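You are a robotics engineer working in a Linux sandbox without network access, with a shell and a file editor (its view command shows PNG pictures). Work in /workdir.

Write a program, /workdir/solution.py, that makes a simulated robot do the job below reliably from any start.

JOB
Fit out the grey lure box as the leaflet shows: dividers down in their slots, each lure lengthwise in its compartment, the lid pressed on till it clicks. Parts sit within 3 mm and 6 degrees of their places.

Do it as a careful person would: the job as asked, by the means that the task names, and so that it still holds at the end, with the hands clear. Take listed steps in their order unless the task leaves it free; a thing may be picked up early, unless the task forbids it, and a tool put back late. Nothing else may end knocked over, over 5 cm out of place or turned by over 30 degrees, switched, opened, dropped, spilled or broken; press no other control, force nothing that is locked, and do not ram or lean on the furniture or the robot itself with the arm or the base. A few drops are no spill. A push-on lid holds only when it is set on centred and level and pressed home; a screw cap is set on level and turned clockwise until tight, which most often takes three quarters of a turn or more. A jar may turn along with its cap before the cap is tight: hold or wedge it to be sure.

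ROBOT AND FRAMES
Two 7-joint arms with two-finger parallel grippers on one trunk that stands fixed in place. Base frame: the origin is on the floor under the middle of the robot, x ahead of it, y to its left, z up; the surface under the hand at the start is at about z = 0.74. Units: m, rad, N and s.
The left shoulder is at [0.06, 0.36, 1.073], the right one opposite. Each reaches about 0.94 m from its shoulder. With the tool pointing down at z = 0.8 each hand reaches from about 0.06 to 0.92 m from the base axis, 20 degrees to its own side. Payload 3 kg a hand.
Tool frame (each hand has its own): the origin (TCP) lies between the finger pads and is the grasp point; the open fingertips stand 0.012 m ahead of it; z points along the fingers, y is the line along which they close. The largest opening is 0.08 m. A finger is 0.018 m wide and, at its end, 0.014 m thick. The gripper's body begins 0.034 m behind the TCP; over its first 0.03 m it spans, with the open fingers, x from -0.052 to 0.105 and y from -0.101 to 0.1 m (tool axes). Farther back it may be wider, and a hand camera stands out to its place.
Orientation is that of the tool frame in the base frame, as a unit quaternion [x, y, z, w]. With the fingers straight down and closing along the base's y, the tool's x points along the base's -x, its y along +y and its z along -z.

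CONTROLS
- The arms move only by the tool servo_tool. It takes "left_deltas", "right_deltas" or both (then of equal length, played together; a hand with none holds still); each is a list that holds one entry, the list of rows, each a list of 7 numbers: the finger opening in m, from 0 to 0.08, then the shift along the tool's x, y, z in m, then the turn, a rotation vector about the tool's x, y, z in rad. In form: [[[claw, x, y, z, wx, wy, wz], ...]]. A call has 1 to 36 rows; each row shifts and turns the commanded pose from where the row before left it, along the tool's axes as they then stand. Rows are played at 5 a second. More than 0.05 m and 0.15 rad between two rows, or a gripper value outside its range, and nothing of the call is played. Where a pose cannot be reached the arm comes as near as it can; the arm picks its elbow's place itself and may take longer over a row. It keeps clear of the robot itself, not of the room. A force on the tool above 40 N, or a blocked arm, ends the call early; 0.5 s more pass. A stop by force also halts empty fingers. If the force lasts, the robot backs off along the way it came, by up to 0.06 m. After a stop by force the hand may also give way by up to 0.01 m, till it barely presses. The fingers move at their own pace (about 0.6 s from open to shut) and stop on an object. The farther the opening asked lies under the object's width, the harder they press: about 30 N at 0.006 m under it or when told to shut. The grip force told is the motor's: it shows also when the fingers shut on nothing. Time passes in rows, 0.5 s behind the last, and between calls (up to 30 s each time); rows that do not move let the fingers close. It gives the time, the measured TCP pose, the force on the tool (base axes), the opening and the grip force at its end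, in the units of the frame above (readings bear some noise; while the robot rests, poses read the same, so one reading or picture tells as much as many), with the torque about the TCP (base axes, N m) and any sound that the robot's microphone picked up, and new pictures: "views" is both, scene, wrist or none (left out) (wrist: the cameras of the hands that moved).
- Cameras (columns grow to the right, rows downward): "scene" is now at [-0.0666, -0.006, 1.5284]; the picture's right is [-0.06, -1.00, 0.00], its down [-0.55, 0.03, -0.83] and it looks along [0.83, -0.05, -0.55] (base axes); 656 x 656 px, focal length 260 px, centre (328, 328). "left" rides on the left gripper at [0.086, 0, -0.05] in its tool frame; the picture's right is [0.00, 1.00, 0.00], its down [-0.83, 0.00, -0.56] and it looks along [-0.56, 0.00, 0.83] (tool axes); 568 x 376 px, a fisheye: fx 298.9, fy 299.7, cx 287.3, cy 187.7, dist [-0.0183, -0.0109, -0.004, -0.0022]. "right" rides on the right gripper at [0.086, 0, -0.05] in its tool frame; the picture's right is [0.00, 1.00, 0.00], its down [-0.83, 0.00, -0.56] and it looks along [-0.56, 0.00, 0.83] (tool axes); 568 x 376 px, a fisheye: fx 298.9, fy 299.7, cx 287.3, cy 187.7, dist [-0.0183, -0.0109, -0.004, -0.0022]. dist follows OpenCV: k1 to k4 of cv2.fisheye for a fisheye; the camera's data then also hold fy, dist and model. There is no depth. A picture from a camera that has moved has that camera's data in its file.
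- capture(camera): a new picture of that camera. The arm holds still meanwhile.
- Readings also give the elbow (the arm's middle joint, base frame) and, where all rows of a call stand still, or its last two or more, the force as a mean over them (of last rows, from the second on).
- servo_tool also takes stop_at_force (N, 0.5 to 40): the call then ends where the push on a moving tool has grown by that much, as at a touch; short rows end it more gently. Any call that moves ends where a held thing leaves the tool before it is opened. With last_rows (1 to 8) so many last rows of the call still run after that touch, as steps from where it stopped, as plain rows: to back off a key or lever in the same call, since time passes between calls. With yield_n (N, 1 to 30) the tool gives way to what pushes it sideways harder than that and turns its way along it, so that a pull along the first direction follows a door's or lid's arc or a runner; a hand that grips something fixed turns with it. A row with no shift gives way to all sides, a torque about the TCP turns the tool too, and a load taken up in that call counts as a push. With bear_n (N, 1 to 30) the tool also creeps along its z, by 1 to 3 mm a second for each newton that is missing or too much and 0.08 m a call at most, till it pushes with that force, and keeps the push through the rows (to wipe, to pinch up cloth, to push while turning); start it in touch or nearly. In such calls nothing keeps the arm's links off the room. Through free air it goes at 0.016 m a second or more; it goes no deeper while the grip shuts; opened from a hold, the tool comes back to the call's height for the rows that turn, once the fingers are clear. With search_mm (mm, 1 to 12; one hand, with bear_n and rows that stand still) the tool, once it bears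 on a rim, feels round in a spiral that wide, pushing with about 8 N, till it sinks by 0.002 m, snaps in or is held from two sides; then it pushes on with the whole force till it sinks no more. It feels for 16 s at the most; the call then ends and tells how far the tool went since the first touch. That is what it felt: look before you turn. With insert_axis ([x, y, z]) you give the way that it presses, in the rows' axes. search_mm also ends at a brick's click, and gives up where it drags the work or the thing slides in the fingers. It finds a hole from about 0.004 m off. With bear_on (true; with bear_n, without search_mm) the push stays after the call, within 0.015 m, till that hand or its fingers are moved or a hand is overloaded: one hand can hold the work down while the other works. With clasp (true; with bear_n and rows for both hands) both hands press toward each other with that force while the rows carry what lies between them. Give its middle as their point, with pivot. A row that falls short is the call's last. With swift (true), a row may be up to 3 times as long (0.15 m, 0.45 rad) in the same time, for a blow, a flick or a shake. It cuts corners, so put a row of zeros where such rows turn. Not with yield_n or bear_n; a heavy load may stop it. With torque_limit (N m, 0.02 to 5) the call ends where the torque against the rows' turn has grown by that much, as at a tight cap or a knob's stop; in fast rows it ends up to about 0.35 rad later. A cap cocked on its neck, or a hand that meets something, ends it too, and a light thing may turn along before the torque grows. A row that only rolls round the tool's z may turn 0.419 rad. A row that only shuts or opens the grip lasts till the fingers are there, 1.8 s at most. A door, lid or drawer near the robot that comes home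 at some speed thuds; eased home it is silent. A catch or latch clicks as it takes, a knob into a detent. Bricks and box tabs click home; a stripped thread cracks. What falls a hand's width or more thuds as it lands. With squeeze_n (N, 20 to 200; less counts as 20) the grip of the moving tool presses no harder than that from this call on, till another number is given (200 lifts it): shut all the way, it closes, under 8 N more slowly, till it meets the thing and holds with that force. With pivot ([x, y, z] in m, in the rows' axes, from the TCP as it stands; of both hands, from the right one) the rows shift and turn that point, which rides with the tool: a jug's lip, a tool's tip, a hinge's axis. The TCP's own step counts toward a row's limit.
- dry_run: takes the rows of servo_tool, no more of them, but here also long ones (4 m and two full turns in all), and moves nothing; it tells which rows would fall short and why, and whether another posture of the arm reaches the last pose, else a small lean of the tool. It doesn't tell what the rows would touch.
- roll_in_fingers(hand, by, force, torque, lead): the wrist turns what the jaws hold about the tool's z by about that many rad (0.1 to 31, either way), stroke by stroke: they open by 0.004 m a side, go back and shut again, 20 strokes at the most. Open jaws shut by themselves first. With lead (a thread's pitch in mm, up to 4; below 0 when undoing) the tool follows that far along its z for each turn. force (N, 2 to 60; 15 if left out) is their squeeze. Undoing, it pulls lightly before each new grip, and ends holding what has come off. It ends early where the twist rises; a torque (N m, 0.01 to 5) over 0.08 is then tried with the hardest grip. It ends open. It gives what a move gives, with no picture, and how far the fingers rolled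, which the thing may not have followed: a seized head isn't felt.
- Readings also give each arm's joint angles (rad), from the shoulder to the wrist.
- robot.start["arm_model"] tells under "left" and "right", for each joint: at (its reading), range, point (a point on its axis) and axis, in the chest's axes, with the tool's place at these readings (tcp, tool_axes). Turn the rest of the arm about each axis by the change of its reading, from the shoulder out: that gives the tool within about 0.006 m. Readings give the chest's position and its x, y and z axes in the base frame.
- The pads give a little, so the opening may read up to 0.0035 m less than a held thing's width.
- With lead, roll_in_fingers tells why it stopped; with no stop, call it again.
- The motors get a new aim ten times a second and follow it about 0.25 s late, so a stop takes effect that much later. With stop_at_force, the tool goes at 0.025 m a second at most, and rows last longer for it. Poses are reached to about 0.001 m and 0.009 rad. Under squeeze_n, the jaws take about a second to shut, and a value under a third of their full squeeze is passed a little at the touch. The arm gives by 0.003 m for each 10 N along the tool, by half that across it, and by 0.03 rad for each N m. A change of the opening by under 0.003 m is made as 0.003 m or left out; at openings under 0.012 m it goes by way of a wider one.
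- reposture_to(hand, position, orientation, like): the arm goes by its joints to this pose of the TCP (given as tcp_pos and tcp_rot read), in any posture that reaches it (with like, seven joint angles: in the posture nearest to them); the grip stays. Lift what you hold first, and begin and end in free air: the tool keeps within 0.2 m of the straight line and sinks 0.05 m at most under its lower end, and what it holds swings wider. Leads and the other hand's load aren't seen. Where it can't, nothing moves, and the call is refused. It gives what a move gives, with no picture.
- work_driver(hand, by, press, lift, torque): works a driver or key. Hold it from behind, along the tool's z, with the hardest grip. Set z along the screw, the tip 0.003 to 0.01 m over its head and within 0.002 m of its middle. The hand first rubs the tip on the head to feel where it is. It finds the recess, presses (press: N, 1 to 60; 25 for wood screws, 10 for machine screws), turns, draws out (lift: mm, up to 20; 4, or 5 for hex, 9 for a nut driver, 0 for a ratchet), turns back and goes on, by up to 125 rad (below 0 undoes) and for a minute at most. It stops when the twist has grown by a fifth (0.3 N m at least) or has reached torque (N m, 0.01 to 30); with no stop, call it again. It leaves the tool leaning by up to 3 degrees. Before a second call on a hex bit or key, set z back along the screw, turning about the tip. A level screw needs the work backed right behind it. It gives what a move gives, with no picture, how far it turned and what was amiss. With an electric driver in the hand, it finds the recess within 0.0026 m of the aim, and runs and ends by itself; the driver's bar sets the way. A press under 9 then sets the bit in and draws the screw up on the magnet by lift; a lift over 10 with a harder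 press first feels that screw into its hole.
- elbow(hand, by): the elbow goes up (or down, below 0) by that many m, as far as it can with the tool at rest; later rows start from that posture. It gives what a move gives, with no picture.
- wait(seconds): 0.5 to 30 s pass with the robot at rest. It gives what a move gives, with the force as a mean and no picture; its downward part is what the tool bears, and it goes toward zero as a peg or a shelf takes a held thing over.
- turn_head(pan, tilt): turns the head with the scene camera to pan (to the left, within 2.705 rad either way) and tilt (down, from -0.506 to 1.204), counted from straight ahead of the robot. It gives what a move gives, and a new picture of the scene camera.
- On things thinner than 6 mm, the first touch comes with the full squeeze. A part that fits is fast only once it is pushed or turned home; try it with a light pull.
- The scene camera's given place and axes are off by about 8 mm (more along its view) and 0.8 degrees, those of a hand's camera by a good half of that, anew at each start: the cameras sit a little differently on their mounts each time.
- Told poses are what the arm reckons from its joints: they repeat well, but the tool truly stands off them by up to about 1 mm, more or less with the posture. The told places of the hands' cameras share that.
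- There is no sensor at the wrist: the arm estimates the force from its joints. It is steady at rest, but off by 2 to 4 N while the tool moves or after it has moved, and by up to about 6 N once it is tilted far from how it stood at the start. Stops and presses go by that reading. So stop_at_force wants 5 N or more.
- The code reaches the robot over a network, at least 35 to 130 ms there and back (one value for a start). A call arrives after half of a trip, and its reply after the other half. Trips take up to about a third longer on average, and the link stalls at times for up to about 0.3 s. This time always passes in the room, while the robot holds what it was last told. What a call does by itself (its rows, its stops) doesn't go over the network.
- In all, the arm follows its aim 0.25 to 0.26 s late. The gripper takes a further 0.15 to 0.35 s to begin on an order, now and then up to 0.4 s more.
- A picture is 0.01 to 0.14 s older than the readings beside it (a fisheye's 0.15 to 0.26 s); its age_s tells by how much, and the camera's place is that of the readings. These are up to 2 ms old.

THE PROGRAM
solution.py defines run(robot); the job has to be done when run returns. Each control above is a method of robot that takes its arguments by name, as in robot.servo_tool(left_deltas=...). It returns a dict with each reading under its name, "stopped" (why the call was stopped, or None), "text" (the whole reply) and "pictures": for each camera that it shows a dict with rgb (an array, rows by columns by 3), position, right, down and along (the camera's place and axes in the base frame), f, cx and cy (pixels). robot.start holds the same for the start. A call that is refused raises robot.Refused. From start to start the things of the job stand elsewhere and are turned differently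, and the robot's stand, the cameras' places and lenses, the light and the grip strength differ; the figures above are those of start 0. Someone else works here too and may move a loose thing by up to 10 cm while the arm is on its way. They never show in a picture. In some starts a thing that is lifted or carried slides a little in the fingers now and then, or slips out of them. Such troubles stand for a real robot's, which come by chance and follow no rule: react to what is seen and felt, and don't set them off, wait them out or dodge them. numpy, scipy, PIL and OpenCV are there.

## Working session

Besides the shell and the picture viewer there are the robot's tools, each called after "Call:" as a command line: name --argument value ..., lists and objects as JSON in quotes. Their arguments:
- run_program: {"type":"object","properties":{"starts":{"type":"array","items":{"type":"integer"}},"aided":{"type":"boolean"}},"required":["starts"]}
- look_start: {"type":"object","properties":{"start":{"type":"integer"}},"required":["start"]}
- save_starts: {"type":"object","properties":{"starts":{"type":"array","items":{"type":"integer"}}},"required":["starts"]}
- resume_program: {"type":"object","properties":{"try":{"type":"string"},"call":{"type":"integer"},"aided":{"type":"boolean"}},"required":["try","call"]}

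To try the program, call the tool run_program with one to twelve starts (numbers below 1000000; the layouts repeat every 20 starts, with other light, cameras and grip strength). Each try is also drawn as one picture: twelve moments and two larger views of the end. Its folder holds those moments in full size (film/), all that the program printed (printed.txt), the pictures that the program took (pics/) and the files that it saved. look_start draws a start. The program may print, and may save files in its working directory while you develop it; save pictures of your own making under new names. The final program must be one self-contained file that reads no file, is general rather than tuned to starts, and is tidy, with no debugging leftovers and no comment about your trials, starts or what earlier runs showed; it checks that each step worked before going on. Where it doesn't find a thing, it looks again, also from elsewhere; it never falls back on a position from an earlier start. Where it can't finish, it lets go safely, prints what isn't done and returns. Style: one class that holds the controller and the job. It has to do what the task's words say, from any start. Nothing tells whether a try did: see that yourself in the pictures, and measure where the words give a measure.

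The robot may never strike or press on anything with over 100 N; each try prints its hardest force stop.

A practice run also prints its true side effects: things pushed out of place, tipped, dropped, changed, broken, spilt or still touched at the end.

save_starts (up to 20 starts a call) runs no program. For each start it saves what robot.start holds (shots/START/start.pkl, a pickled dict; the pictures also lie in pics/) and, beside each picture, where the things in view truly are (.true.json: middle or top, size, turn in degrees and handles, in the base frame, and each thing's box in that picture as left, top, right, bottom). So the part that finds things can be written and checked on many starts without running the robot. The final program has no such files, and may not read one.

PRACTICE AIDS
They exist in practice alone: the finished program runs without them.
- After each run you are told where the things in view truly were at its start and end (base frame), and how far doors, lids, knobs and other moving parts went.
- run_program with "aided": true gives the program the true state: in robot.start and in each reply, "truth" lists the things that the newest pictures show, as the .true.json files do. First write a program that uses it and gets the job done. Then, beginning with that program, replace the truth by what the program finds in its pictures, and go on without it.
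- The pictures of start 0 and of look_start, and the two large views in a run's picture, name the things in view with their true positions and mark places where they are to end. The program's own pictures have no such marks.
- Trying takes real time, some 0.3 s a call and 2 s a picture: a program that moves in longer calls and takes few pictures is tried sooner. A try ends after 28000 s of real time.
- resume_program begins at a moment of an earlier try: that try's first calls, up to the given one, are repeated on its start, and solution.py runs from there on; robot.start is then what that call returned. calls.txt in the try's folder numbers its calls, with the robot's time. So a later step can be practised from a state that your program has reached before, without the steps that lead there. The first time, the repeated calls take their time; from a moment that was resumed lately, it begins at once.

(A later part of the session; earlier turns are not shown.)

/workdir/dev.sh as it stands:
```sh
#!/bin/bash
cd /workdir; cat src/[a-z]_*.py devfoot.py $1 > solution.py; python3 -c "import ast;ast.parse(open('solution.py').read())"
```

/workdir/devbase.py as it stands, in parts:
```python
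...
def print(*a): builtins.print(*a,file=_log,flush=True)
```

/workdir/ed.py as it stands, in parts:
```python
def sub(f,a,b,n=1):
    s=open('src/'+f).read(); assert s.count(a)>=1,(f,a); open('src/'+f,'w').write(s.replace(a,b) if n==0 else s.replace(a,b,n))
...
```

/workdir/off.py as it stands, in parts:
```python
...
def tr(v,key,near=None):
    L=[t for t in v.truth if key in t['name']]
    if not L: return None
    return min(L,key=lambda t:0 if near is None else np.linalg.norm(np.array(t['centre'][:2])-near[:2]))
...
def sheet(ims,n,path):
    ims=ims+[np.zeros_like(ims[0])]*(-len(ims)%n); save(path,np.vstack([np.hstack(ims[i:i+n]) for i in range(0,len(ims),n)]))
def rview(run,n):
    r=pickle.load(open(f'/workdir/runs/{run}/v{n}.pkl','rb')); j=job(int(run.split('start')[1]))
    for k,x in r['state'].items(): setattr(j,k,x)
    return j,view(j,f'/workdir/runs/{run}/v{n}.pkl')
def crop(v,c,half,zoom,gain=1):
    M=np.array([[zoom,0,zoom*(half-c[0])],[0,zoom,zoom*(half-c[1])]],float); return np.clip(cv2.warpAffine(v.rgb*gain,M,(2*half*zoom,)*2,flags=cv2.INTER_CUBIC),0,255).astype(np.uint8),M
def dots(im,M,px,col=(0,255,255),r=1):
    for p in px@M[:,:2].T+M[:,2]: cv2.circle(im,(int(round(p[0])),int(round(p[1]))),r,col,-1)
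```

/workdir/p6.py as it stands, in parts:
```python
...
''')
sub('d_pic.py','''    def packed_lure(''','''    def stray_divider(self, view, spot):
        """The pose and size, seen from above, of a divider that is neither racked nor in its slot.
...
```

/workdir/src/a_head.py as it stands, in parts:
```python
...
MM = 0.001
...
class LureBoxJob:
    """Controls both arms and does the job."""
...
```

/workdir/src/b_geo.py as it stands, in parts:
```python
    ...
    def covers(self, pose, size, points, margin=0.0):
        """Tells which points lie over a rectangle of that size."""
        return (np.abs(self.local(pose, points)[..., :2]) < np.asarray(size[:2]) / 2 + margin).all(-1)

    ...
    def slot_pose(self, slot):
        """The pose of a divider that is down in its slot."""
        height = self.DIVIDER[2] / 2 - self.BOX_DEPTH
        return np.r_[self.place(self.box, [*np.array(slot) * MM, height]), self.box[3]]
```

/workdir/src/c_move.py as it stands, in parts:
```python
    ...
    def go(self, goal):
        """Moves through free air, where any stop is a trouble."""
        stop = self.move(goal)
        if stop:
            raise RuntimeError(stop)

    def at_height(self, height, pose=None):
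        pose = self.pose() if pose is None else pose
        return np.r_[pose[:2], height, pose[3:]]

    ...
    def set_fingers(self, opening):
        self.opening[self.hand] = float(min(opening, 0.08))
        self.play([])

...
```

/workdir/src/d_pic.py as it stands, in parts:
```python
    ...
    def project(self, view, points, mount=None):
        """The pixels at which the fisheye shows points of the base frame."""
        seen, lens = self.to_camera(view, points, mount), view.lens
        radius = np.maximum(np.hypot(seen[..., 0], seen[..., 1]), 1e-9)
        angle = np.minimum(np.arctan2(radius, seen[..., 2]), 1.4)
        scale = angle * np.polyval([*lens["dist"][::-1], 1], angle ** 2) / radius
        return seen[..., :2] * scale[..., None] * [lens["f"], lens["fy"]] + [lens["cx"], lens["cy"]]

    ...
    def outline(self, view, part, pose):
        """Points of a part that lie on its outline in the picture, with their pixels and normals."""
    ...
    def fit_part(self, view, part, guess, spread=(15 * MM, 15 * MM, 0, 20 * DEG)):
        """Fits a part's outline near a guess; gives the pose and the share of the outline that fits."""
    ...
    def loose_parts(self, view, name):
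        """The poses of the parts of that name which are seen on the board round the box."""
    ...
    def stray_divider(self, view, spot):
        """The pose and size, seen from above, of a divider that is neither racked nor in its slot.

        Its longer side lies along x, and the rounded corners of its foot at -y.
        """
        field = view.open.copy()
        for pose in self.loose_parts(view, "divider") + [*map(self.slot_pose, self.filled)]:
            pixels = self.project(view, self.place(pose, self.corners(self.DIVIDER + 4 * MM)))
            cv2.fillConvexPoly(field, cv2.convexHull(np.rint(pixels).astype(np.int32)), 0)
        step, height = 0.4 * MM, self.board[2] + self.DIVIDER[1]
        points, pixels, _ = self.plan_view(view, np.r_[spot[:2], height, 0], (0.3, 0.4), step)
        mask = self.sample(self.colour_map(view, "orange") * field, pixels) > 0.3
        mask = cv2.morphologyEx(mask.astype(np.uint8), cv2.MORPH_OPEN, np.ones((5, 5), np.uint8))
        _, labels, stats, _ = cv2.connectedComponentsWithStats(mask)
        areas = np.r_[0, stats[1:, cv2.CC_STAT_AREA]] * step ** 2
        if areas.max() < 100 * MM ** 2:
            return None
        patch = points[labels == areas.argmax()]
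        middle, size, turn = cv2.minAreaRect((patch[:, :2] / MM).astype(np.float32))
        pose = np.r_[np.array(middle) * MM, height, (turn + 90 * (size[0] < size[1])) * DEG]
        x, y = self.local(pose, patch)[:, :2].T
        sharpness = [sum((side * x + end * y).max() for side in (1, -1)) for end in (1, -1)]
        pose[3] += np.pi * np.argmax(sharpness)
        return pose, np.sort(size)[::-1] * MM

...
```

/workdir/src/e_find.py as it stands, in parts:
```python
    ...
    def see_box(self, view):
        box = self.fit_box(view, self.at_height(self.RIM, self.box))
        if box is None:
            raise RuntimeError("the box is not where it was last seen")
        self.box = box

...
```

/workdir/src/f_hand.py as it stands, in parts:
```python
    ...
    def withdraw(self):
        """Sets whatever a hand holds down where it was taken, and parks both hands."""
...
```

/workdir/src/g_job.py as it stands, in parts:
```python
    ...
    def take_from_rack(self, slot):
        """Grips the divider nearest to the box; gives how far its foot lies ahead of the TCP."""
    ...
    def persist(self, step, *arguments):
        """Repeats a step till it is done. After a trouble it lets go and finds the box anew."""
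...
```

```bash
cd /workdir && cat src/f_hand.py; cat x5.py; cat devfoot.py
```

```text
    # ------------------------------------------------------------------ handling parts

    def grasp_pose(self, part, pose):
        """The hand's pose that grips a part across its length."""
        return np.r_[self.place(pose, part.grip), self.easy_yaw(pose[3]), 0, 0]

    def pick_up(self, name, pose):
        """Steers the hand over a part and grips it; gives the part's pose as it was last seen."""
        part = self.parts[name]
        self.opening[self.hand] = part.opening
        grasp = self.grasp_pose(part, pose)
        for _ in range(4):
            if not self.clears_leaflet(grasp):
                raise RuntimeError(f"the {name} lies too near the leaflet")
            self.go(self.at_height(max(grasp[2] + 0.05, self.CLEAR), grasp))
            view = self.look()
            pose, share = self.fit_part(view, part, pose)
            if share < 0.3 or self.contrast(view, part, pose, 4) < 0.25:
                raise RuntimeError(f"the {name} is not where it was last seen")
            grasp = self.grasp_pose(part, pose)
            off = np.abs(grasp - view.pose)
            if np.hypot(*off[:2]) < 3 * MM and off[3] < 3 * DEG:
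                break
        else:
            raise RuntimeError(f"the hand does not get over the {name}")
        if name == "divider":
            self.move(grasp, 15 * MM, stop_at_force=8)
        else:
            self.touch_down(grasp, 1 * MM)
        if self.pose()[2] > grasp[2] + (2 * MM if name == "divider" else 14 * MM):
            raise RuntimeError(f"the fingers met something on their way to the {name}")
        pose[2] += (self.pose()[2] - grasp[2]) * (name != "divider")
        self.set_fingers(0)
        self.taken_from[self.hand] = self.pose()
        if not part.gaps[0] < self.gap() < part.gaps[1]:
            raise RuntimeError(f"the fingers missed the {name}")
        return pose

    def seat_in_hand(self, view, part, expected, slides=(0,)):
        """Fits a held part, which may have slid so far along the fingers' x.

        Its seat is its middle in the tool frame and its yaw against the hand's.
        """
        fits = []
        for slide in slides:
            guess = self.from_tool(view.pose, expected[:3] + [slide, 0, 0])
            pose, share = self.fit_part(view, part, np.r_[guess, view.pose[3] + expected[3]])
            fits.append((share + self.contrast(view, part, pose, 4) - 6 * abs(slide), pose))
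        pose = max(fits, key=lambda fit: fit[0])[1]
        return np.r_[self.to_tool(view.pose, pose[:3]), expected[3]]

    def carry(self, name, goal):
        """Moves a held part; if it gets lost, it is next looked for under the hand."""
        stop = self.move(goal)
        if not self.holding():
            self.seen[name] = np.r_[self.pose()[:2], self.seen[name][2:]]
            raise RuntimeError(f"the {name} left the fingers")
        if stop:
            raise RuntimeError(stop)

    def release(self):
        self.set_fingers(self.gap() + 12 * MM)

    def withdraw(self):
        """Sets whatever a hand holds down where it was taken, and parks both hands."""
        for hand in (self.OTHER[self.hand], self.hand):
            self.hand = hand
            if self.holding() and hand in self.taken_from:
                place = self.taken_from[hand]
                if np.linalg.norm((self.pose() - place)[:3]) > 5 * MM:
                    height = max(self.pose()[2], place[2] + 0.05)
                    for pose in (self.pose(), place, place):
                        self.move(self.at_height(height, pose))
                    self.lower(place[2], 8)
                self.release()
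            self.park()

    def way_to_compartment(self, name, yaw):
        """Poses to carry a lure through so that it passes over no other lure's compartment."""
        x, y = np.array(self.LURES[name][1]) * MM
        near, far, end = -0.09, 0.11, (self.BOX[1] + self.parts[name].size[0]) / 2 + 0.01

        def over(*spot):
            place = self.place(self.box, [*spot, 0])
            return self.within_reach(np.r_[place[:2], self.CLEAR, yaw, 0, 0])

        def cost(way):
            spots = self.local(self.box, np.array([self.pose(), *way])[:, :3])
            points = np.linspace(spots[:-1], spots[1:], 30)
            over_box = self.covers(np.zeros(4), self.BOX + [0.02, 2 * end - 0.01 - self.BOX[1], 0],
                                   points).mean(0)
            at_edge = (points[..., 0] < near + 0.02).mean(0)
            lengths = np.linalg.norm(np.diff(spots, axis=0), axis=1)
            return lengths @ (1 + 50 * over_box + 3 * at_edge) + 0.01 * len(way)

        entry = over(far, y) if x > 0 else over(near, y) if y == 0 else over(x, np.sign(y) * end)
        corners = [over(side, way * end) for side in (near, far) for way in (1, -1)]
        ways = [[entry]] + [[one, entry] for one in corners]
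        ways += [[one, other, entry] for one in corners for other in corners]
        return [*min(ways, key=cost), over(x, y)]

    # ------------------------------------------------------------------ pushing lures about

    def drag(self, name, pose, goal):
        """Slides a lure in the box under the shut fingertips.

        Gives how much higher than a lure on its side they felt it, or None if it lay not there.
        """
        way = (goal - pose)[:3] * [1, 1, 0]
        start = pose[:3] + way * min(0.5, 5 * MM / max(np.linalg.norm(way), 1e-6))
        way = self.place(goal, self.local(pose, start)) - start
        turn = self.wrap(goal[3] - pose[3])
        top = pose[2] + self.parts[name].size[2] / 2 + self.FINGERTIP
        self.opening[self.hand] = 0.0
        for height in (self.CLEAR + 0.02, self.CLEAR):
            self.go(np.r_[start[:2], height, self.box[3] - turn / 2, 0, 0])
        touched = self.lower(top - 6 * MM, 5, 3 * MM)
        higher = self.pose()[2] - top
        lying = touched and higher < 8 * MM
        if lying:
            self.move(self.pose() - [0, 0, 1.2 * MM, 0, 0, 0])
            self.move(self.pose() + np.r_[way[:2], 0, turn, 0, 0], 3 * MM, stop_at_force=15)
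        self.rise(self.CLEAR + 0.02)
        if touched and not lying:
            self.sweep(name)
        return higher if lying else None

    def roll_over(self, name, belly_up=True):
        """Strokes across a compartment to lay a lure on its side; tells whether it felt one."""
        goal = self.goal_of(name)
        start = self.place(goal, [0, 10 * MM if belly_up else -10 * MM, 0])
        return self.drag(name, np.r_[start, goal[3]], goal) is not None

    def sweep(self, name):
        """Pushes in from both ends of a compartment whatever stands out over the rim."""
        goal = self.at_height(self.box[2] + 2.5 * MM, self.goal_of(name))
        for end in (-1, 1):
            contact = self.place(goal, [end * (self.parts[name].size[0] / 2 + 0.05), 0, 0])
            way = self.place(goal, [-end * 0.062, 0, 0]) - goal[:3]
            self.push(contact, way, 3 * MM)

    def push_pose(self, contact, way, opening):
        """Where a push begins: with the sides of both fingers, or with the back of shut ones."""
        ahead = way / np.linalg.norm(way)
        heading = np.arctan2(way[1], way[0])
        backs = opening == 0 and abs(ahead[1]) > abs(ahead[0])
        yaw = self.easy_yaw(heading + backs * np.pi / 2)
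        return np.r_[contact - ahead * (13 + 6 * backs) * MM + [0, 0, self.FINGERTIP], yaw, 0, 0]

    def push(self, contact, way, opening):
        """Pushes along a level way a thing that the fingertips will touch at a point."""
        ahead = np.r_[way / np.linalg.norm(way), 0, 0, 0]
        start = self.push_pose(contact, way, opening)
        self.opening[self.hand] = opening
        for height in (self.CLEAR + 0.02, self.CLEAR):
            self.go(self.at_height(height, start))
        if self.lower(start[2], 6, 15 * MM):
            raise RuntimeError("the fingers met something before a push")
        self.move(self.pose() + ahead * (np.linalg.norm(way) + 4 * MM), 5 * MM, stop_at_force=15)
        self.go(self.pose() - ahead * 3 * MM)
        self.rise(self.CLEAR + 0.02)

    def clears_leaflet(self, pose, margin=0.0):
        """Tells whether the gripper keeps off the leaflet, which leans back from behind the board."""
        body = self.from_tool(pose, self.grid([-0.052, 0.105], [-0.101, 0.101], [0]))
        return self.local(self.board, body)[:, 0].max() < self.BOARD[0] / 2 + 0.04 - margin

    def blocked(self, name, points, margin=0.0):
        """Counts the points that lie over something which stands round a lure."""
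        sizes = {other: part.size for other, part in self.parts.items()}
        if not self.on_lid(self.seen[name]):
            sizes["lid"] = self.LID
        things = [(self.box, self.BOX)] + [(pose, self.RACK_PLACE) for pose in self.rack]
        things += [(pose, sizes[other]) for other, pose in self.seen.items()
                   if other not in (name, "divider")]
        return sum(self.covers(pose, size, points, margin).sum() for pose, size in things)

    def has_room(self, name, pose, margin=0.0):
        """Tells whether a hand could grip a lure in that pose and take it to its compartment."""
        part = self.parts[name]
        grasp = self.grasp_pose(part, pose)
        tips, shanks = (
            self.from_tool(grasp, self.grid([-0.01, 0, 0.01], np.linspace(-half, half, 9), [0]))
            for half in part.opening / 2 + np.array([15, 27]) * MM)
        stretch = min(self.stretch(hand, grasp, self.goal_of(name)) for hand in self.SIDE)
        return (stretch < self.FULL_REACH - margin and self.clears_leaflet(grasp, margin)
                and not self.covers(self.box, self.BOX, shanks, margin).any()
                and not self.blocked(name, tips, margin))

    def freeing_pushes(self, name, pose):
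        """Pushes that bring a lure to where there is room for the hand, each with its cost."""
        part = self.parts[name]
        body = self.place(pose, part.points[::7] * 0.8)
        for ahead in np.array([[0, 1, 0], [0, -1, 0], [1, 0, 0], [-1, 0, 0]]):
            opening = part.size[0] / 4 * abs(ahead[1])
            contact = -ahead * part.size / 2 + [0, 0, 2 * MM - part.middle]
            heading = self.place(pose, ahead) - pose[:3]
            start = self.push_pose(self.place(pose, contact), heading, opening)
            fingers = self.grid([-0.011, 0, 0.011], np.linspace(-1, 1, 7) * (opening / 2 + 0.018), [0])
            if self.blocked(name, self.from_tool(start, fingers)) or not self.clears_leaflet(start):
                continue
            for length in np.arange(8, 140, 3) * MM:
                way = heading * length
                if (not self.covers(self.board, self.BOARD, pose[:3] + way, -0.015)
                        or self.blocked(name, body + way) > self.blocked(name, body)):
                    break
                for margin in (10 * MM, 4 * MM):
                    if self.has_room(name, pose + np.r_[way, 0], margin):
                        # A lure that is pushed by its end swings round, so it goes in short pushes.
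                        share = min(1, 0.04 / length) if ahead[0] else 1
                        yield (length * (1 + 2 * abs(ahead[0])) - 2 * margin,
                               self.place(pose, contact), way * share, opening)
                        break

    def make_room(self, name, pose):
        """Pushes a lure clear, or else the box a little away from it; tells whether it could."""
        self.use(pose)
        cost, *push = min(self.freeing_pushes(name, pose), key=lambda push: push[0], default=[np.inf])
        beyond = self.local(self.box, pose[:3])[:2]
        clearance = np.abs(beyond) - self.BOX[:2] / 2
        if cost > 0.1 and clearance.max() < 45 * MM:
            outward = np.eye(3)[clearance.argmax()] * np.sign(beyond[clearance.argmax()])
            length = min(50 * MM - clearance.max(), 30 * MM)
            way = self.box[:3] - self.place(self.box, outward * length)
            if np.linalg.norm(self.box[:3] + way - self.box_home[:3]) < 35 * MM:
                self.push(self.place(self.box, outward * self.BOX / 2 - [0, 0, 10 * MM]), way, 0.08)
                self.find_box()
                return True
        if push:
            self.push(*push)
            self.seen[name] = pose + np.r_[push[1], 0]
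        return bool(push)

def run(robot):
    j=LureBoxJob(robot); j.persist(j.survey)
    s=int(round(j.box[0]*40))*7+int(round(j.box[1]*20))
    rng=np.random.default_rng(int(j.mount['left'][0]*1e7)%100000)
    j.TRIES=6
    for k,slot in enumerate(j.SLOTS[:N_DROPS]):
        depth=j.take_from_rack(slot); h=j.RIM+depth+0.01
        j.go(j.at_height(h)); a=j.pose(); b=np.r_[j.slot_pose(slot)[:2],h,0,0,0]
        u=rng.uniform(-0.1,1.1); p=a+(b-a)*np.clip(u,0,1); p[:2]+=rng.normal(size=2)*0.003
        if FIXED: p[:2]=j.box[:2]+FIXED
        j.go(p); j.set_fingers(0.02); j.seen['divider']=np.r_[p[:3],0]; j.troubled=True
        print('drop',k,round(u,2),(p[:2]-j.box[:2])*1000)
        ok=j.persist(j.set_divider,slot); print('  ->',ok,j.reading['time_s'])
        if not ok: break
    j.withdraw()
N_DROPS=1; FIXED=[0.06,-0.29]


# ---- development logging only
import pickle, functools, traceback
_log=open('log.txt','w')
np.set_printoptions(precision=1,suppress=True,linewidth=200)
def _p(*a): print(*a,file=_log,flush=True)
def _f(j,v):
    if isinstance(v,np.ndarray) and v.shape in((4,),(6,)) and j.box is not None and v[2]>0.5:
        return str(np.r_[(v[:2]-j.box[:2])*1000,v[2]*1000,np.degrees(v[3:])])
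    if isinstance(v,np.ndarray) and v.size<7: return str(v*1000)
    if isinstance(v,(tuple,list)): return '('+', '.join(_f(j,x) for x in v)+')'
    if isinstance(v,SimpleNamespace): return getattr(v,'paint',None) or 'v%d'%v.n
    if isinstance(v,float): return '%.4g'%v
    return str(v)[:90]
_S=SimpleNamespace(n=0,d=0,truth=None)
def _true(j,view,key,near):
    L=[t for t in (view.truth or []) if key in t['name']]
    if not L: return ''
    t=min(L,key=lambda t:np.linalg.norm(np.array(t['centre'])-near[:3]))
    bx=[t for t in view.truth if 'grey' in t['name']]
    return 'TRUE est-true %s rel.box %s yaw %s tilt %s z %s'%((near[:3]-t['centre'])*1000,bx and (np.array(t['centre'])-bx[0]['centre'])[:2]*1000,t['yaw'],t['tilt'],t['foot_top_z'])
def _wrap(name,extra=None,pre=False):
    f=getattr(LureBoxJob,name)
    def g(j,*a,**k):
        if pre: _p(' '*_S.d+'>',name,_f(j,a),'t',j.reading['time_s'],j.hand)
        _S.d+=1
        try: r=f(j,*a,**k)
        except Exception as e:
            _S.d-=1; _p(' '*_S.d+'!',name,str(e)[:150]); raise
        _S.d-=1
        if not pre or r is not None: _p(' '*_S.d+('<' if pre else '-'),name,'' if pre else _f(j,a),'=',_f(j,r),extra(j,a,r) if extra else '')
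        return r
    setattr(LureBoxJob,name,g)
def _look(j,f=LureBoxJob.look):
    cap=j.robot.capture; got={}
    class R:
        def capture(s,**k): got['r']=cap(**k); return got['r']
    robot=j.robot; j.robot=R()
    try: v=f(j)
    finally: j.robot=robot
    _S.n+=1; v.n=_S.n; v.truth=got['r'].get('truth')
    pickle.dump(dict(pictures=got['r']['pictures'],truth=v.truth,pose=(v.pose[:3],j.axes(v.pose)),gap=v.gap,state={k:getattr(j,k) for k in('mount','balance','box','board','seen','rack')}),open('v%d.pkl'%v.n,'wb'))
    return v
LureBoxJob.look=_look
KEY=dict(divider='orange',lid='clear')
for n in ('survey','set_divider','pack_lure','centre_lure','close_lid','hand_over','take_stray','withdraw','sweep','roll_over','drag','divider_is_down','find_box','push','make_room'):
    if hasattr(LureBoxJob,n): _wrap(n,pre=True)
_wrap('is_belly_up'); _wrap('find'); _wrap('pick_up',lambda j,a,r:'gap %.4f'%j.gap()); _wrap('spot_board')
_wrap('see_box',lambda j,a,r:'%s yaw %.2f '%(j.box[:3]*1000,np.degrees(j.box[3]))+_true(j,a[0],'grey',j.box-[0,0,0.017,0])[:36])
_wrap('packed_lure',lambda j,a,r:'' if r is None else 'err %s '%((r-j.goal_of(a[1]))*[1000,1000,1000,57.3])+_true(j,a[0],a[1],r))
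_wrap('seat_in_hand',lambda j,a,r:_true(j,a[0],'clear' if a[1] is j.parts['lid'] else a[1].paint,j.from_tool(a[0].pose,r[0][:3] if isinstance(r,tuple) else r[:3])))
_wrap('divider_foot',lambda j,a,r:_true(j,a[0],'orange',j.from_tool(a[0].pose,r-[0,0,0.0145])))
_wrap('lower',lambda j,a,r:'at %s F %s %s'%(_f(j,j.pose()),j.reading[j.hand+'_force'],[l for l in j.reading['text'].split('\n') if 'heard' in l] or ''))
def _play(j,*a,f=LureBoxJob.play,**k):
    r=f(j,*a,**k); h=[l for l in j.reading['text'].split('\n') if 'heard' in l]
    if h or (r and 'force' not in r) or (r and not k): _p(' '*_S.d+'* play',r,h,_f(j,j.pose()),j.gap())
    return r
LureBoxJob.play=_play

_wrap('stray_divider',lambda j,a,r:'' if r is None else _true(j,a[0],'orange',r[0][:3])); _wrap('edge_grip'); _wrap('free_place'); _wrap('touch_down',lambda j,a,r:'at %s'%_f(j,j.pose()))
```

```bash
cd /workdir && cat ed.py sum.py && python3 - <<'E'
from ed import *
import inspect
print(inspect.signature(sub))
E
ls runs | tail -5
```

```text
def sub(f,a,b,n=1):
    s=open('src/'+f).read(); assert s.count(a)>=1,(f,a); open('src/'+f,'w').write(s.replace(a,b) if n==0 else s.replace(a,b,n))
def block(f,a,b,new):
    s=open('src/'+f).read(); i=s.index(a); k=s.index(b,i+1) if b else len(s); open('src/'+f,'w').write(s[:i]+new+s[k:])
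import sys,glob,re
for f in sorted(glob.glob(f'runs/{sys.argv[1]}_start*/log.txt'),key=lambda f:int(f.split('start')[1].split('/')[0])):
    L=open(f).read().split('\n'); n=lambda k:sum(k in l for l in L)
    print(f.split('/')[1],'drags',n('> drag'),'sweeps',n('> sweep'),'rolls',n('> roll_over'),'room',n('> make_room'),'|',open(f.replace('log','printed')).read().strip().replace('\n',' | ').replace('Trouble: ','')[:600])
(f, a, b, n=1)
029_start2
029_start3
030_start15
031_start15
032_start2
```

```bash
cd /workdir && python3 - <<'E'
from ed import *
sub('d_pic.py','''        for pose in self.loose_parts(view, "divider") + [*map(self.slot_pose, self.filled)]:
''','''        racked = [pose for pose in self.loose_parts(view, "divider")
                  if any(self.covers(place, self.RACK_PLACE, pose[:3]) for place in self.rack)]
        for pose in racked + [*map(self.slot_pose, self.filled)]:
''')
E
cat > x5.py <<'E'

def run(robot):
    j=LureBoxJob(robot); j.persist(j.survey)
    rng=np.random.default_rng(int(j.mount['left'][0]*1e7)%100000)
    j.TRIES=6
    for k,slot in enumerate(j.SLOTS[:N_DROPS]):
        depth=j.take_from_rack(slot); h=j.RIM+depth+0.01
        j.go(j.at_height(h)); a=j.pose(); b=np.r_[j.slot_pose(slot)[:2],h,0,0,0]
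        u=rng.uniform(-0.1,1.1); p=a+(b-a)*np.clip(u,0,1); p[:2]+=rng.normal(size=2)*0.003
        if FIXED: p[:2]=j.box[:2]+FIXED
        j.go(p+[0,0,0,0,0,TILT]); j.set_fingers(0.02); j.seen['divider']=np.r_[p[:3],0]; j.troubled=True
        print('drop',k,round(u,2),(p[:2]-j.box[:2])*1000)
        ok=j.persist(j.set_divider,slot); print('  ->',ok,j.reading['time_s'])
        if not ok: break
    j.withdraw()
N_DROPS=1; FIXED=[0.06,-0.29]; TILT=0.2
E
./dev.sh x5.py
```

```text
(no output)
```

Call:
run_program --starts '[2]' --aided true

```text
start 2: the program crashed; ended at 30 s after 23 calls; force stops 0; side effects: divider0 is still touched; picture: runs/033_start2/film.png
truly, at the start (base frame, m): orange divider middle [0.408, -0.165, 0.771], turned -90.0 degrees; orange divider middle [0.408, -0.207, 0.771], turned -90.0 degrees; orange divider middle [0.408, -0.249, 0.771], turned -90.0 degrees; orange divider middle [0.408, -0.291, 0.771], turned -90.0 degrees; green minnow lure middle [0.53, -0.195, 0.762], turned -75.0 degrees; blue minnow lure middle [0.605, 0.06, 0.762], turned -75.0 degrees; pink popper lure middle [0.475, -0.195, 0.763], turned -88.0 degrees; purple pencil lure middle [0.605, -0.07, 0.762], turned -75.0 degrees; red crankbait lure middle [0.475, -0.305, 0.763], turned -81.0 degrees; yellow crankbait lure middle [0.625, 0.17, 0.763], turned -81.0 degrees; black crankbait lure middle [0.585, -0.195, 0.763], turned -81.0 degrees; clear lid middle [0.466, 0.24, 0.767], turned -14.0 degrees; lure box leaflet middle [0.819, 0.022, 0.873], turned -88.0 degrees; grey lure box middle [0.475, 0.0, 0.771], turned -90.0 degrees; lure packing board middle [0.52, 0.0, 0.753], turned -90.0 degrees
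truly, at the end (base frame, m): orange divider middle [0.515, -0.267, 0.812], turned -90.0 degrees; orange divider middle [0.408, -0.207, 0.771], turned -90.0 degrees; orange divider middle [0.408, -0.249, 0.771], turned -90.0 degrees; orange divider middle [0.408, -0.291, 0.771], turned -90.0 degrees; green minnow lure middle [0.53, -0.195, 0.762], turned -87.0 degrees; blue minnow lure middle [0.605, 0.06, 0.762], turned -88.0 degrees; pink popper lure middle [0.475, -0.195, 0.763], turned -90.0 degrees; purple pencil lure middle [0.605, -0.07, 0.762], turned -87.0 degrees; red crankbait lure middle [0.475, -0.305, 0.763], turned -88.0 degrees; yellow crankbait lure middle [0.625, 0.17, 0.763], turned -89.0 degrees; black crankbait lure middle [0.585, -0.195, 0.763], turned -88.0 degrees; clear lid middle [0.466, 0.24, 0.767], turned -14.0 degrees; lure packing board middle [0.52, 0.0, 0.753], turned -90.0 degrees; grey lure box middle [0.475, 0.0, 0.771], turned -90.0 degrees; lure box leaflet middle [0.819, 0.022, 0.873], turned -88.0 degrees
Traceback (most recent call last):
  File "solution.py", line 1434, in run
    j.go(p+[0,0,0,0,0,TILT]); j.set_fingers(0.02); j.seen['divider']=np.r_[p[:3],0]; j.troubled=True
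    ~~~~^^^^^^^^^^^^^^^^^^^^
  File "solution.py", line 254, in go
    raise RuntimeError(stop)
RuntimeError: the arm fell short
```

```bash
cd /workdir && sed -i 's/^N_DROPS.*/N_DROPS=1; FIXED=[0.05,-0.28]; TILT=-0.2/' x5.py && ./dev.sh x5.py
```

```text
(no output)
```

Call:
run_program --starts '[2]' --aided true

```text
start 2: the program ran to its end; ended at 347 s after 227 calls; force stops 0; side effects: none; picture: runs/034_start2/film.png
truly, at the start (base frame, m): orange divider middle [0.408, -0.165, 0.771], turned -90.0 degrees; orange divider middle [0.408, -0.207, 0.771], turned -90.0 degrees; orange divider middle [0.408, -0.249, 0.771], turned -90.0 degrees; orange divider middle [0.408, -0.291, 0.771], turned -90.0 degrees; green minnow lure middle [0.53, -0.195, 0.762], turned -75.0 degrees; blue minnow lure middle [0.605, 0.06, 0.762], turned -75.0 degrees; pink popper lure middle [0.475, -0.195, 0.763], turned -88.0 degrees; purple pencil lure middle [0.605, -0.07, 0.762], turned -75.0 degrees; red crankbait lure middle [0.475, -0.305, 0.763], turned -81.0 degrees; yellow crankbait lure middle [0.625, 0.17, 0.763], turned -81.0 degrees; black crankbait lure middle [0.585, -0.195, 0.763], turned -81.0 degrees; clear lid middle [0.466, 0.24, 0.767], turned -14.0 degrees; lure box leaflet middle [0.819, 0.022, 0.873], turned -88.0 degrees; grey lure box middle [0.475, 0.0, 0.771], turned -90.0 degrees; lure packing board middle [0.52, 0.0, 0.753], turned -90.0 degrees
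truly, at the end (base frame, m): orange divider middle [0.433, -0.036, 0.772], turned 90.0 degrees; orange divider middle [0.415, -0.207, 0.771], turned -90.0 degrees; orange divider middle [0.412, -0.25, 0.771], turned -90.0 degrees; orange divider middle [0.412, -0.292, 0.771], turned -90.0 degrees; green minnow lure middle [0.533, -0.195, 0.762], turned -75.0 degrees; blue minnow lure middle [0.606, 0.06, 0.762], turned -76.0 degrees; pink popper lure middle [0.497, -0.196, 0.764], turned -180.0 degrees; purple pencil lure middle [0.606, -0.07, 0.762], turned -76.0 degrees; red crankbait lure middle [0.473, -0.308, 0.763], turned -91.0 degrees; yellow crankbait lure middle [0.626, 0.17, 0.763], turned -81.0 degrees; black crankbait lure middle [0.587, -0.195, 0.763], turned -81.0 degrees; clear lid middle [0.468, 0.239, 0.767], turned -13.0 degrees
drop 0 0.7 [  50. -280.]
Trouble: the divider slid in the fingers
Trouble: the divider slid in the fingers
Trouble: the divider slid in the fingers
Trouble: the divider slid in the fingers
  -> False 330.3
```

```bash
cd /workdir && cut -c1-220 runs/034_start2/log.txt | sed -n 8,120p
```

```text
- pick_up (divider, [ -67.8 -165.1  771.5  179.6]) = [ -66.7 -165.2  771.5  179.5] gap 0.0020
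> withdraw () t 30.2 left
> find_box () t 38.3 left
< find_box  = v8 
> set_divider ((-44.5, -35.3)) t 41.7 left
 > divider_is_down ((-44.5, -35.3)) t 41.7 left
  - see_box (v9) = None [475.2   0.1 789.1] yaw 0.05 TRUE est-true [0.2 0.1 1.1] rel.box 
 < divider_is_down  = False 
 > find_box () t 49.4 right
  - see_box (v14) = None [473.6  -0.  790.4] yaw -0.12 TRUE est-true [-1.4 -0.   2.4] rel.b
 < find_box  = v14 
 - stray_divider (v15, [  51.4 -280.1  754.     0. ]) = ([  49.8 -263.7  757.     0. ], [39.2 28. ]) TRUE est-true [-0.6  0.3  2. ] rel.box [  49. -264.] yaw 92.0 tilt 90 z [0.754, 0.757]
 - stray_divider (v16, [  49.8 -263.7  757.     0. ]) = ([  49.2 -264.5  757.     0. ], [39.6 28.8]) TRUE est-true [-1.2 -0.5  2. ] rel.box [  49. -264.] yaw 92.0 tilt 90 z [0.754, 0.757]
 - stray_divider (v17, [  49.2 -264.5  757.     0. ]) = ([  49.2 -263.7  757.     0. ], [40.  28.8]) TRUE est-true [-1.2  0.3  2. ] rel.box [  49. -264.] yaw 92.0 tilt 90 z [0.754, 0.757]
 > take_stray ([  49.2 -263.7  757.     0. ], [40.  28.8]) t 66.0 right
  - free_place ([  49.2 -263.7  757.     0. ]) = [ 532.2 -280.1  754. ] 
  - edge_grip ([  49.2 -263.7  757.     0. ], [40.  28.8]) = ([  49.2 -263.7  766.    90.     0.     0. ], 0.04) 
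   - lower (0.758, 6, 0.0015) = True at [  50.  -263.9  766.5   89.7    0.     0. ] F [-1.2, -0.2, 0.0] 
  - touch_down ([  49.2 -263.7  766.    90.     0.     0. ], 0.0005) = None at [  50.1 -263.9  766.5   89.7    0.     0. ]
  > hand_over () t 80.0 right
  < hand_over  = 0.026 
 < take_stray  = 0.026 
 - see_box (v18) = None [474.1   0.7 789.7] yaw 0.07 TRUE est-true [-0.9  0.7  1.7] rel.b
 - divider_foot (v18, 0.026) = [ 3. -0. 26.] TRUE est-true [-2.7 -0.   2.4] rel.box [-46. -35.] yaw -90.0 tilt 1 z [0.795, 0.825]
! set_divider the divider slid in the fingers
> withdraw () t 108.3 left
 - lower (0.783, 8) = True at [ -67.9 -163.6  794.9   -0.6    0.     0. ] F [0.0, -0.4, -0.6] 
> find_box () t 123.7 left
< find_box  = v19 
> set_divider ((-44.5, -35.3)) t 127.1 left
 > divider_is_down ((-44.5, -35.3)) t 127.1 left
  - see_box (v20) = None [474.5   0.1 788.8] yaw 0.01 TRUE est-true [-0.5  0.1  0.8] rel.b
 < divider_is_down  = False 
 - stray_divider (v21, [  48.3 -263.8  754.     0. ]) = ([ -59. -168.  757.   95.], [33.4 20. ]) TRUE est-true [ 9.5  5.1 -9. ] rel.box [ -69. -173.] yaw 90.0 tilt 125 z [0.757, 0.776]
 - stray_divider (v22, [ -59. -168.  757.   95.]) = ([ -67.8 -173.   757.     0. ], [46.4 27.6]) TRUE est-true [ 0.7  0.1 -9. ] rel.box [ -69. -173.] yaw 90.0 tilt 125 z [0.757, 0.776]
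 - stray_divider (v23, [ -67.8 -173.   757.     0. ]) = ([ -65.8 -172.6  757.   360. ], [46.4 28.8]) TRUE est-true [ 2.7  0.5 -9. ] rel.box [ -69. -173.] yaw 90.0 tilt 125 z [0.757, 0.776]
 > take_stray ([ -65.8 -172.6  757.   360. ], [46.4 28.8]) t 141.9 right
  - free_place ([ -65.8 -172.6  757.   360. ]) = [ 532.2 -280.1  754. ] 
  - edge_grip ([ -65.8 -172.6  757.   360. ], [46.4 28.8]) = ([ -65.8 -182.3  772.    90.     0.     0. ], 0.04642) 
   - lower (0.764, 6, 0.0015) = True at [ -65.3 -182.3  766.4   89.9   -0.    -0.2] F [-2.5, -0.8, -0.9] 
  - touch_down ([ -65.8 -182.3  772.    90.     0.     0. ], 0.0005) = None at [ -65.3 -182.3  766.4   89.9   -0.    -0.2]
< set_divider  = False 
> set_divider ((-44.5, -35.3)) t 166.3 right
 > divider_is_down ((-44.5, -35.3)) t 166.3 right
  - see_box (v24) = None [477.4  -0.9 789.3] yaw 0.50 TRUE est-true [-0.6  0.1  1.3] rel.b
 < divider_is_down  = False 
 - stray_divider (v25, [  54.8 -279.2  754.     0. ]) = ([  47.1 -272.4  757.   224.4], [39.6 28.4]) TRUE est-true [-0.6 -0.2  2. ] rel.box [  47. -272.] yaw 62.0 tilt 90 z [0.754, 0.757]
 - stray_divider (v26, [  47.1 -272.4  757.   224.4]) = ([  46.8 -273.3  757.   225. ], [39.6 28.6]) TRUE est-true [-0.9 -1.1  2. ] rel.box [  47. -272.] yaw 62.0 tilt 90 z [0.754, 0.757]
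 - stray_divider (v27, [  46.8 -273.3  757.   225. ]) = ([  47.  -272.1  757.   225. ], [39.9 28.6]) TRUE est-true [-0.7  0.1  2. ] rel.box [  47. -272.] yaw 62.0 tilt 90 z [0.754, 0.757]
 > take_stray ([  47.  -272.1  757.   225. ], [39.9 28.6]) t 177.1 right
  - free_place ([  47.  -272.1  757.   225. ]) = [ 532.2 -280.1  754. ] 
  - edge_grip ([  47.  -272.1  757.   225. ], [39.9 28.6]) = ([  47.  -272.1  766.   -45.     0.     0. ], 0.03988) 
   - lower (0.758, 6, 0.0015) = True at [  46.9 -271.4  766.3  -45.     0.     0. ] F [0.4, 0.3, 0.8] 
  - touch_down ([  47.  -272.1  766.   -45.     0.     0. ], 0.0005) = None at [  47.  -271.2  766.3  -45.     0.     0. ]
  > hand_over () t 189.8 right
  < hand_over  = 0.026 
 < take_stray  = 0.026 
 - see_box (v28) = None [477.1  -0.2 789.8] yaw 0.35 TRUE est-true [-0.9  0.8  1.8] rel.b
 - divider_foot (v28, 0.026) = [ 1.3 -0.  26. ] TRUE est-true [-1.2 -0.2  1. ] rel.box [-45. -35.] yaw 90.0 tilt 0 z [0.797, 0.826]
 - see_box (v29) = None [476.7  -0.8 789.7] yaw 0.33 TRUE est-true [-1.3  0.2  1.7] rel.b
 - divider_foot (v29, 0.026) = [ 1.3 -0.1 26. ] TRUE est-true [-1.6 -0.5  0.7] rel.box [-43. -35.] yaw 90.0 tilt 0 z [0.792, 0.821]
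 - lower (0.7807, 6) = True at [-43.4 -35.  785.1   0.5  -0.    0.5] F [0.0, -1.4, 2.5] 
 > divider_is_down ((-44.5, -35.3)) t 227.9 left
  - see_box (v30) = None [477.4  -0.6 789.5] yaw 0.35 TRUE est-true [-0.6  0.4  1.5] rel.b
 < divider_is_down  = False 
< set_divider  = False 
> set_divider ((-44.5, -35.3)) t 229.1 left
 > divider_is_down ((-44.5, -35.3)) t 229.1 left
  - see_box (v31) = None [477.6  -0.9 789.1] yaw 0.41 TRUE est-true [-0.4  0.1  1.1] rel.b
 < divider_is_down  = False 
 - stray_divider (v32, [-45.2 -35.4 754.    0.3]) = None 
 - find (divider) = [ -73.1 -204.9  771.5    0.2] 
 - pick_up (divider, [ -73.1 -204.9  771.5    0.2]) = [ -65.6 -207.2  771.5   -0.4] gap 0.0020
 - see_box (v36) = None [476.8  -0.6 789.5] yaw 0.30 TRUE est-true [-1.2  0.4  1.5] rel.b
 - divider_foot (v36, 0.0262) = [-0.8  0.  26.2] TRUE est-true [ 0.6 -0.2  0.4] rel.box [-45. -35.] yaw -90.0 tilt 0 z [0.798, 0.827]
 - see_box (v37) = None [476.6  -0.6 790. ] yaw 0.39 TRUE est-true [-1.4  0.4  2. ] rel.b
 - divider_foot (v37, 0.0262) = [ 6.7  0.9 26.2] TRUE est-true [-6.   0.2  0.4] rel.box [-47. -35.] yaw -90.0 tilt 0 z [0.794, 0.823]
! set_divider the divider slid in the fingers
> withdraw () t 246.1 left
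 - lower (0.7832, 8) = False at [ -63.7 -206.8  783.7   -0.3   -0.2    0.2] F [0.1, -1.1, -1.3] 
> find_box () t 262.5 left
< find_box  = v38 
> set_divider ((-44.5, -35.3)) t 266.0 left
 > divider_is_down ((-44.5, -35.3)) t 266.0 left
  - see_box (v39) = None [477.4  -0.6 789.2] yaw 0.38 TRUE est-true [-0.6  0.4  1.2] rel.b
 < divider_is_down  = False 
 - stray_divider (v40, [ -72.9 -205.2  754.     0.2]) = ([-32.3 -20.  757.  360. ], [41.2 20.8]) TRUE est-true [ 12.1  14.4 -15. ] rel.box [-45. -34.] yaw 90.0 tilt 0 z [0.758, 0.787]
 - stray_divider (v41, [-32.3 -20.  757.  360. ]) = None 
 - find (divider) = [ -71.9 -204.8  771.5   -0.9] 
 - pick_up (divider, [ -71.9 -204.8  771.5   -0.9]) = [ -64.4 -207.1  771.5   -0.9] gap 0.0020
 - see_box (v45) = None [477.   -0.  789.8] yaw 0.34 TRUE est-true [-1.   1.   1.8] rel.b
 - divider_foot (v45, 0.0264) = [-0.5  0.1 26.4] TRUE est-true [ 1.   0.1 -0.2] rel.box [-45. -35.] yaw -90.0 tilt 0 z [0.798, 0.827]
 - see_box (v46) = None [476.9   0.  789.8] yaw 0.30 TRUE est-true [-1.1  1.   1.8] rel.b
 - divider_foot (v46, 0.0264) = [ 6.6  1.4 26.4] TRUE est-true [-5.9  1.6  0.2] rel.box [-47. -36.] yaw -89.0 tilt 0 z [0.794, 0.823]
! set_divider the divider slid in the fingers
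> withdraw () t 288.8 left
 - lower (0.7834, 8) = True at [ -62.8 -208.1  792.3   -0.7   -0.2   -0.2] F [-0.3, -1.0, -0.8] 
> find_box () t 305.2 left
< find_box  = v47 
> set_divider ((-44.5, -35.3)) t 308.6 left
 > divider_is_down ((-44.5, -35.3)) t 308.6 left
  - see_box (v48) = None [477.6  -0.8 789.3] yaw 0.41 TRUE est-true [-0.4  0.2  1.3] rel.b
 < divider_is_down  = False 
 - stray_divider (v49, [ -72.2 -204.5  754.    -0.9]) = ([-32.3 -19.4 757.    1.8], [40.8 20.8]) TRUE est-true [ 12.4  15.7 -15. ] rel.box [-45. -35.] yaw 90.0 tilt 0 z [0.758, 0.787]
 - stray_divider (v50, [-32.3 -19.4 757.    1.8]) = None 
 - find (divider) = [ -69.7 -204.6  771.5  179.4] 
 - pick_up (divider, [ -69.7 -204.6  771.5  179.4]) = [ -62.1 -206.8  771.5  179.1] gap 0.0020
 - see_box (v54) = None [476.9  -0.3 789.9] yaw 0.23 TRUE est-true [-1.1  0.7  1.9] rel.b
 - divider_foot (v54, 0.0261) = [ 8.2  0.4 26.1] TRUE est-true [-7.3  0.4  0.4] rel.box [-45. -35.] yaw -90.0 tilt 1 z [0.799, 0.828]
! set_divider the divider slid in the fingers
> withdraw () t 330.3 left
 - lower (0.7831, 8) = True at [ -61.  -208.   791.9   -1.1    0.3    0.1] F [1.5, 0.0, -0.6] 
```

View /workdir/runs/034_start2/film.png

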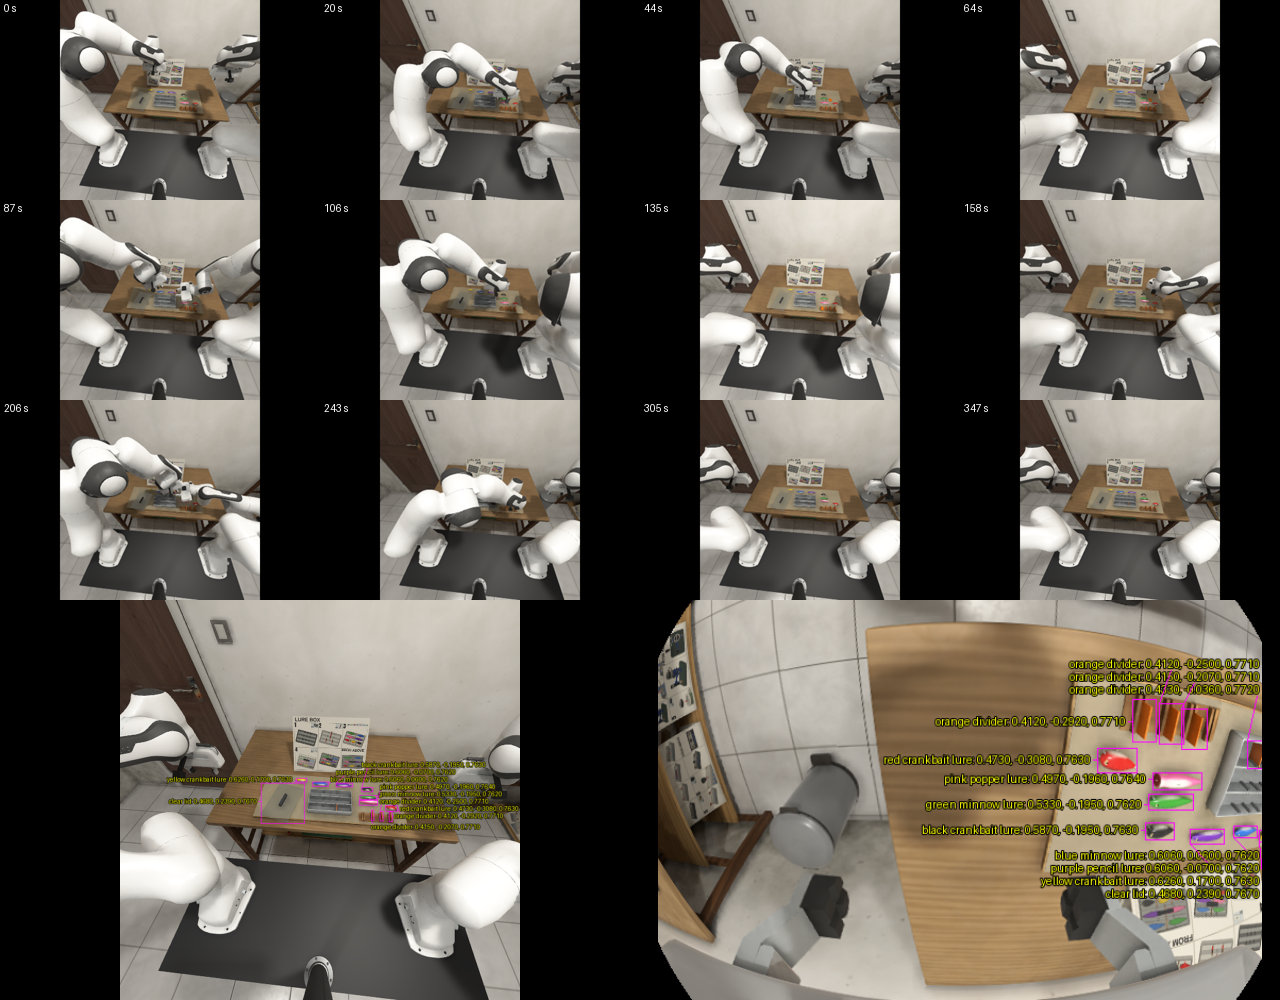

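```bash
cd /workdir && cat off.py
```

```text
"""offline harness"""
import sys,pickle,numpy as np,glob,types
from scipy.spatial.transform import Rotation as Rot
from cam import truth,save
exec(''.join(open(f).read() for f in sorted(glob.glob('/workdir/src/[a-z]_*.py'))))
np.set_printoptions(precision=2,suppress=True,linewidth=220)
class Fake:
    def __init__(s,st): s.start=pickle.load(open(f'/workdir/shots/{st%20}/start.pkl','rb'))
    def capture(s,camera): return s.r
def job(st): return LureBoxJob(Fake(st))
def view(j,f,gap=None):
    r=pickle.load(open(f,'rb')); h=list(r['pictures'])[0]; j.robot.r=r; j.hand=h
    j.reading={h+'_tcp_pos':r['pose'][0],h+'_tcp_rot':Rot.from_matrix(r['pose'][1]).as_quat(),h+'_finger_gap':r['gap']}
    v=j.look(); v.truth=r.get('truth'); return v
def tr(v,key,near=None):
    L=[t for t in v.truth if key in t['name']]
    if not L: return None
    return min(L,key=lambda t:0 if near is None else np.linalg.norm(np.array(t['centre'][:2])-near[:2]))
def calibrated(s,use=(0,1,2),verbose=False):
    j=job(s); c=np.array([t for t in truth(s) if 'grey' in t['name']][0]['centre']); c[2]=0.788
    for h in ('left','right'):
        m0=j.mount[h].copy()
        j.place_camera(view(j,f'runs/006_start{s}/cal_{h}0.pkl')); m1=j.mount[h].copy()
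        V=[view(j,f'runs/006_start{s}/cal_{h}{i}.pkl') for i in use]
        box=j.spot_box(V[0]); j.refine_camera(V,box)
        if verbose:
            print(s,h[0],'spot',(box[:3]-c)*1000,'coarse',(m1-m0)[:3]*1000,'fine',(j.mount[h]-m0)[:3]*1000,np.degrees((j.mount[h]-m0)[3:]),j.balance[h])
            E=np.array([j.fit_box(view(j,f'runs/006_start{s}/cal_{h}{i}.pkl'),box)-np.r_[c,0] for i in range(6)])*[1000,1000,1000,57.3]
            print('      fits mean',E.mean(0),'std',E.std(0))
    j.box=np.r_[c,0]
    return j
def cached(s):
    j=job(s); j.mount,j.balance,j.box=pickle.load(open('/workdir/cal.pkl','rb'))[s]; return j
def overlay(j,v,part,pose,half=70,zoom=3,extra=None):
    im=np.clip(v.rgb,0,255).astype(np.uint8); c=j.project(v,pose[None,:3])[0]
    M=np.array([[zoom,0,zoom*(half-c[0])],[0,zoom,zoom*(half-c[1])]]); im=cv2.warpAffine(im,M,(2*half*zoom,)*2,flags=cv2.INTER_CUBIC)
    _,px,_=j.outline(v,part,pose)
    for p in px@M[:,:2].T+M[:,2]: cv2.circle(im,(int(round(p[0])),int(round(p[1]))),1,(0,255,255),-1)
    return im
def sheet(ims,n,path):
    ims=ims+[np.zeros_like(ims[0])]*(-len(ims)%n); save(path,np.vstack([np.hstack(ims[i:i+n]) for i in range(0,len(ims),n)]))
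def rview(run,n):
    r=pickle.load(open(f'/workdir/runs/{run}/v{n}.pkl','rb')); j=job(int(run.split('start')[1]))
    for k,x in r['state'].items(): setattr(j,k,x)
    return j,view(j,f'/workdir/runs/{run}/v{n}.pkl')
def crop(v,c,half,zoom,gain=1):
    M=np.array([[zoom,0,zoom*(half-c[0])],[0,zoom,zoom*(half-c[1])]],float); return np.clip(cv2.warpAffine(v.rgb*gain,M,(2*half*zoom,)*2,flags=cv2.INTER_CUBIC),0,255).astype(np.uint8),M
def dots(im,M,px,col=(0,255,255),r=1):
    for p in px@M[:,:2].T+M[:,2]: cv2.circle(im,(int(round(p[0])),int(round(p[1]))),r,col,-1)
```

```bash
cd /workdir && cat > t1.py <<'E'
from off import *
ims=[]
for run,n in (('034_start2',30),('034_start2',39),('034_start2',48)):
    j,v=rview(run,n); j.see_box(v)
    goal=j.slot_pose(j.SLOTS[0]); part=j.parts['divider']
    pose,share=j.fit_part(v,part,goal,(0,0,10*MM,0)); print((pose-goal)*1000,share,j.box,tr(v,'orange',goal)['centre'],tr(v,'grey')['centre'])
    c=j.project(v,goal[None,:3])[0]; im,M=crop(v,c,70,3); dots(im,M,j.outline(v,part,goal)[1]); dots(im,M,j.outline(v,part,pose)[1],(255,0,255)); ims.append(im)
sheet(ims,3,'v/o.png')
E
python3 t1.py
```

```text
[ 0.    0.   -3.34  0.  ] 0.6044219579394817 [ 0.48 -0.    0.79  0.01] [0.433, -0.035, 0.772] [0.478, -0.001, 0.771]
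[ 0.    0.   -3.38  0.  ] 0.5751344398874506 [ 0.48 -0.    0.79  0.01] [0.433, -0.035, 0.772] [0.478, -0.001, 0.771]
[ 0.    0.   -3.68  0.  ] 0.6016105194362272 [ 0.48 -0.    0.79  0.01] [0.433, -0.036, 0.772] [0.478, -0.001, 0.771]
```

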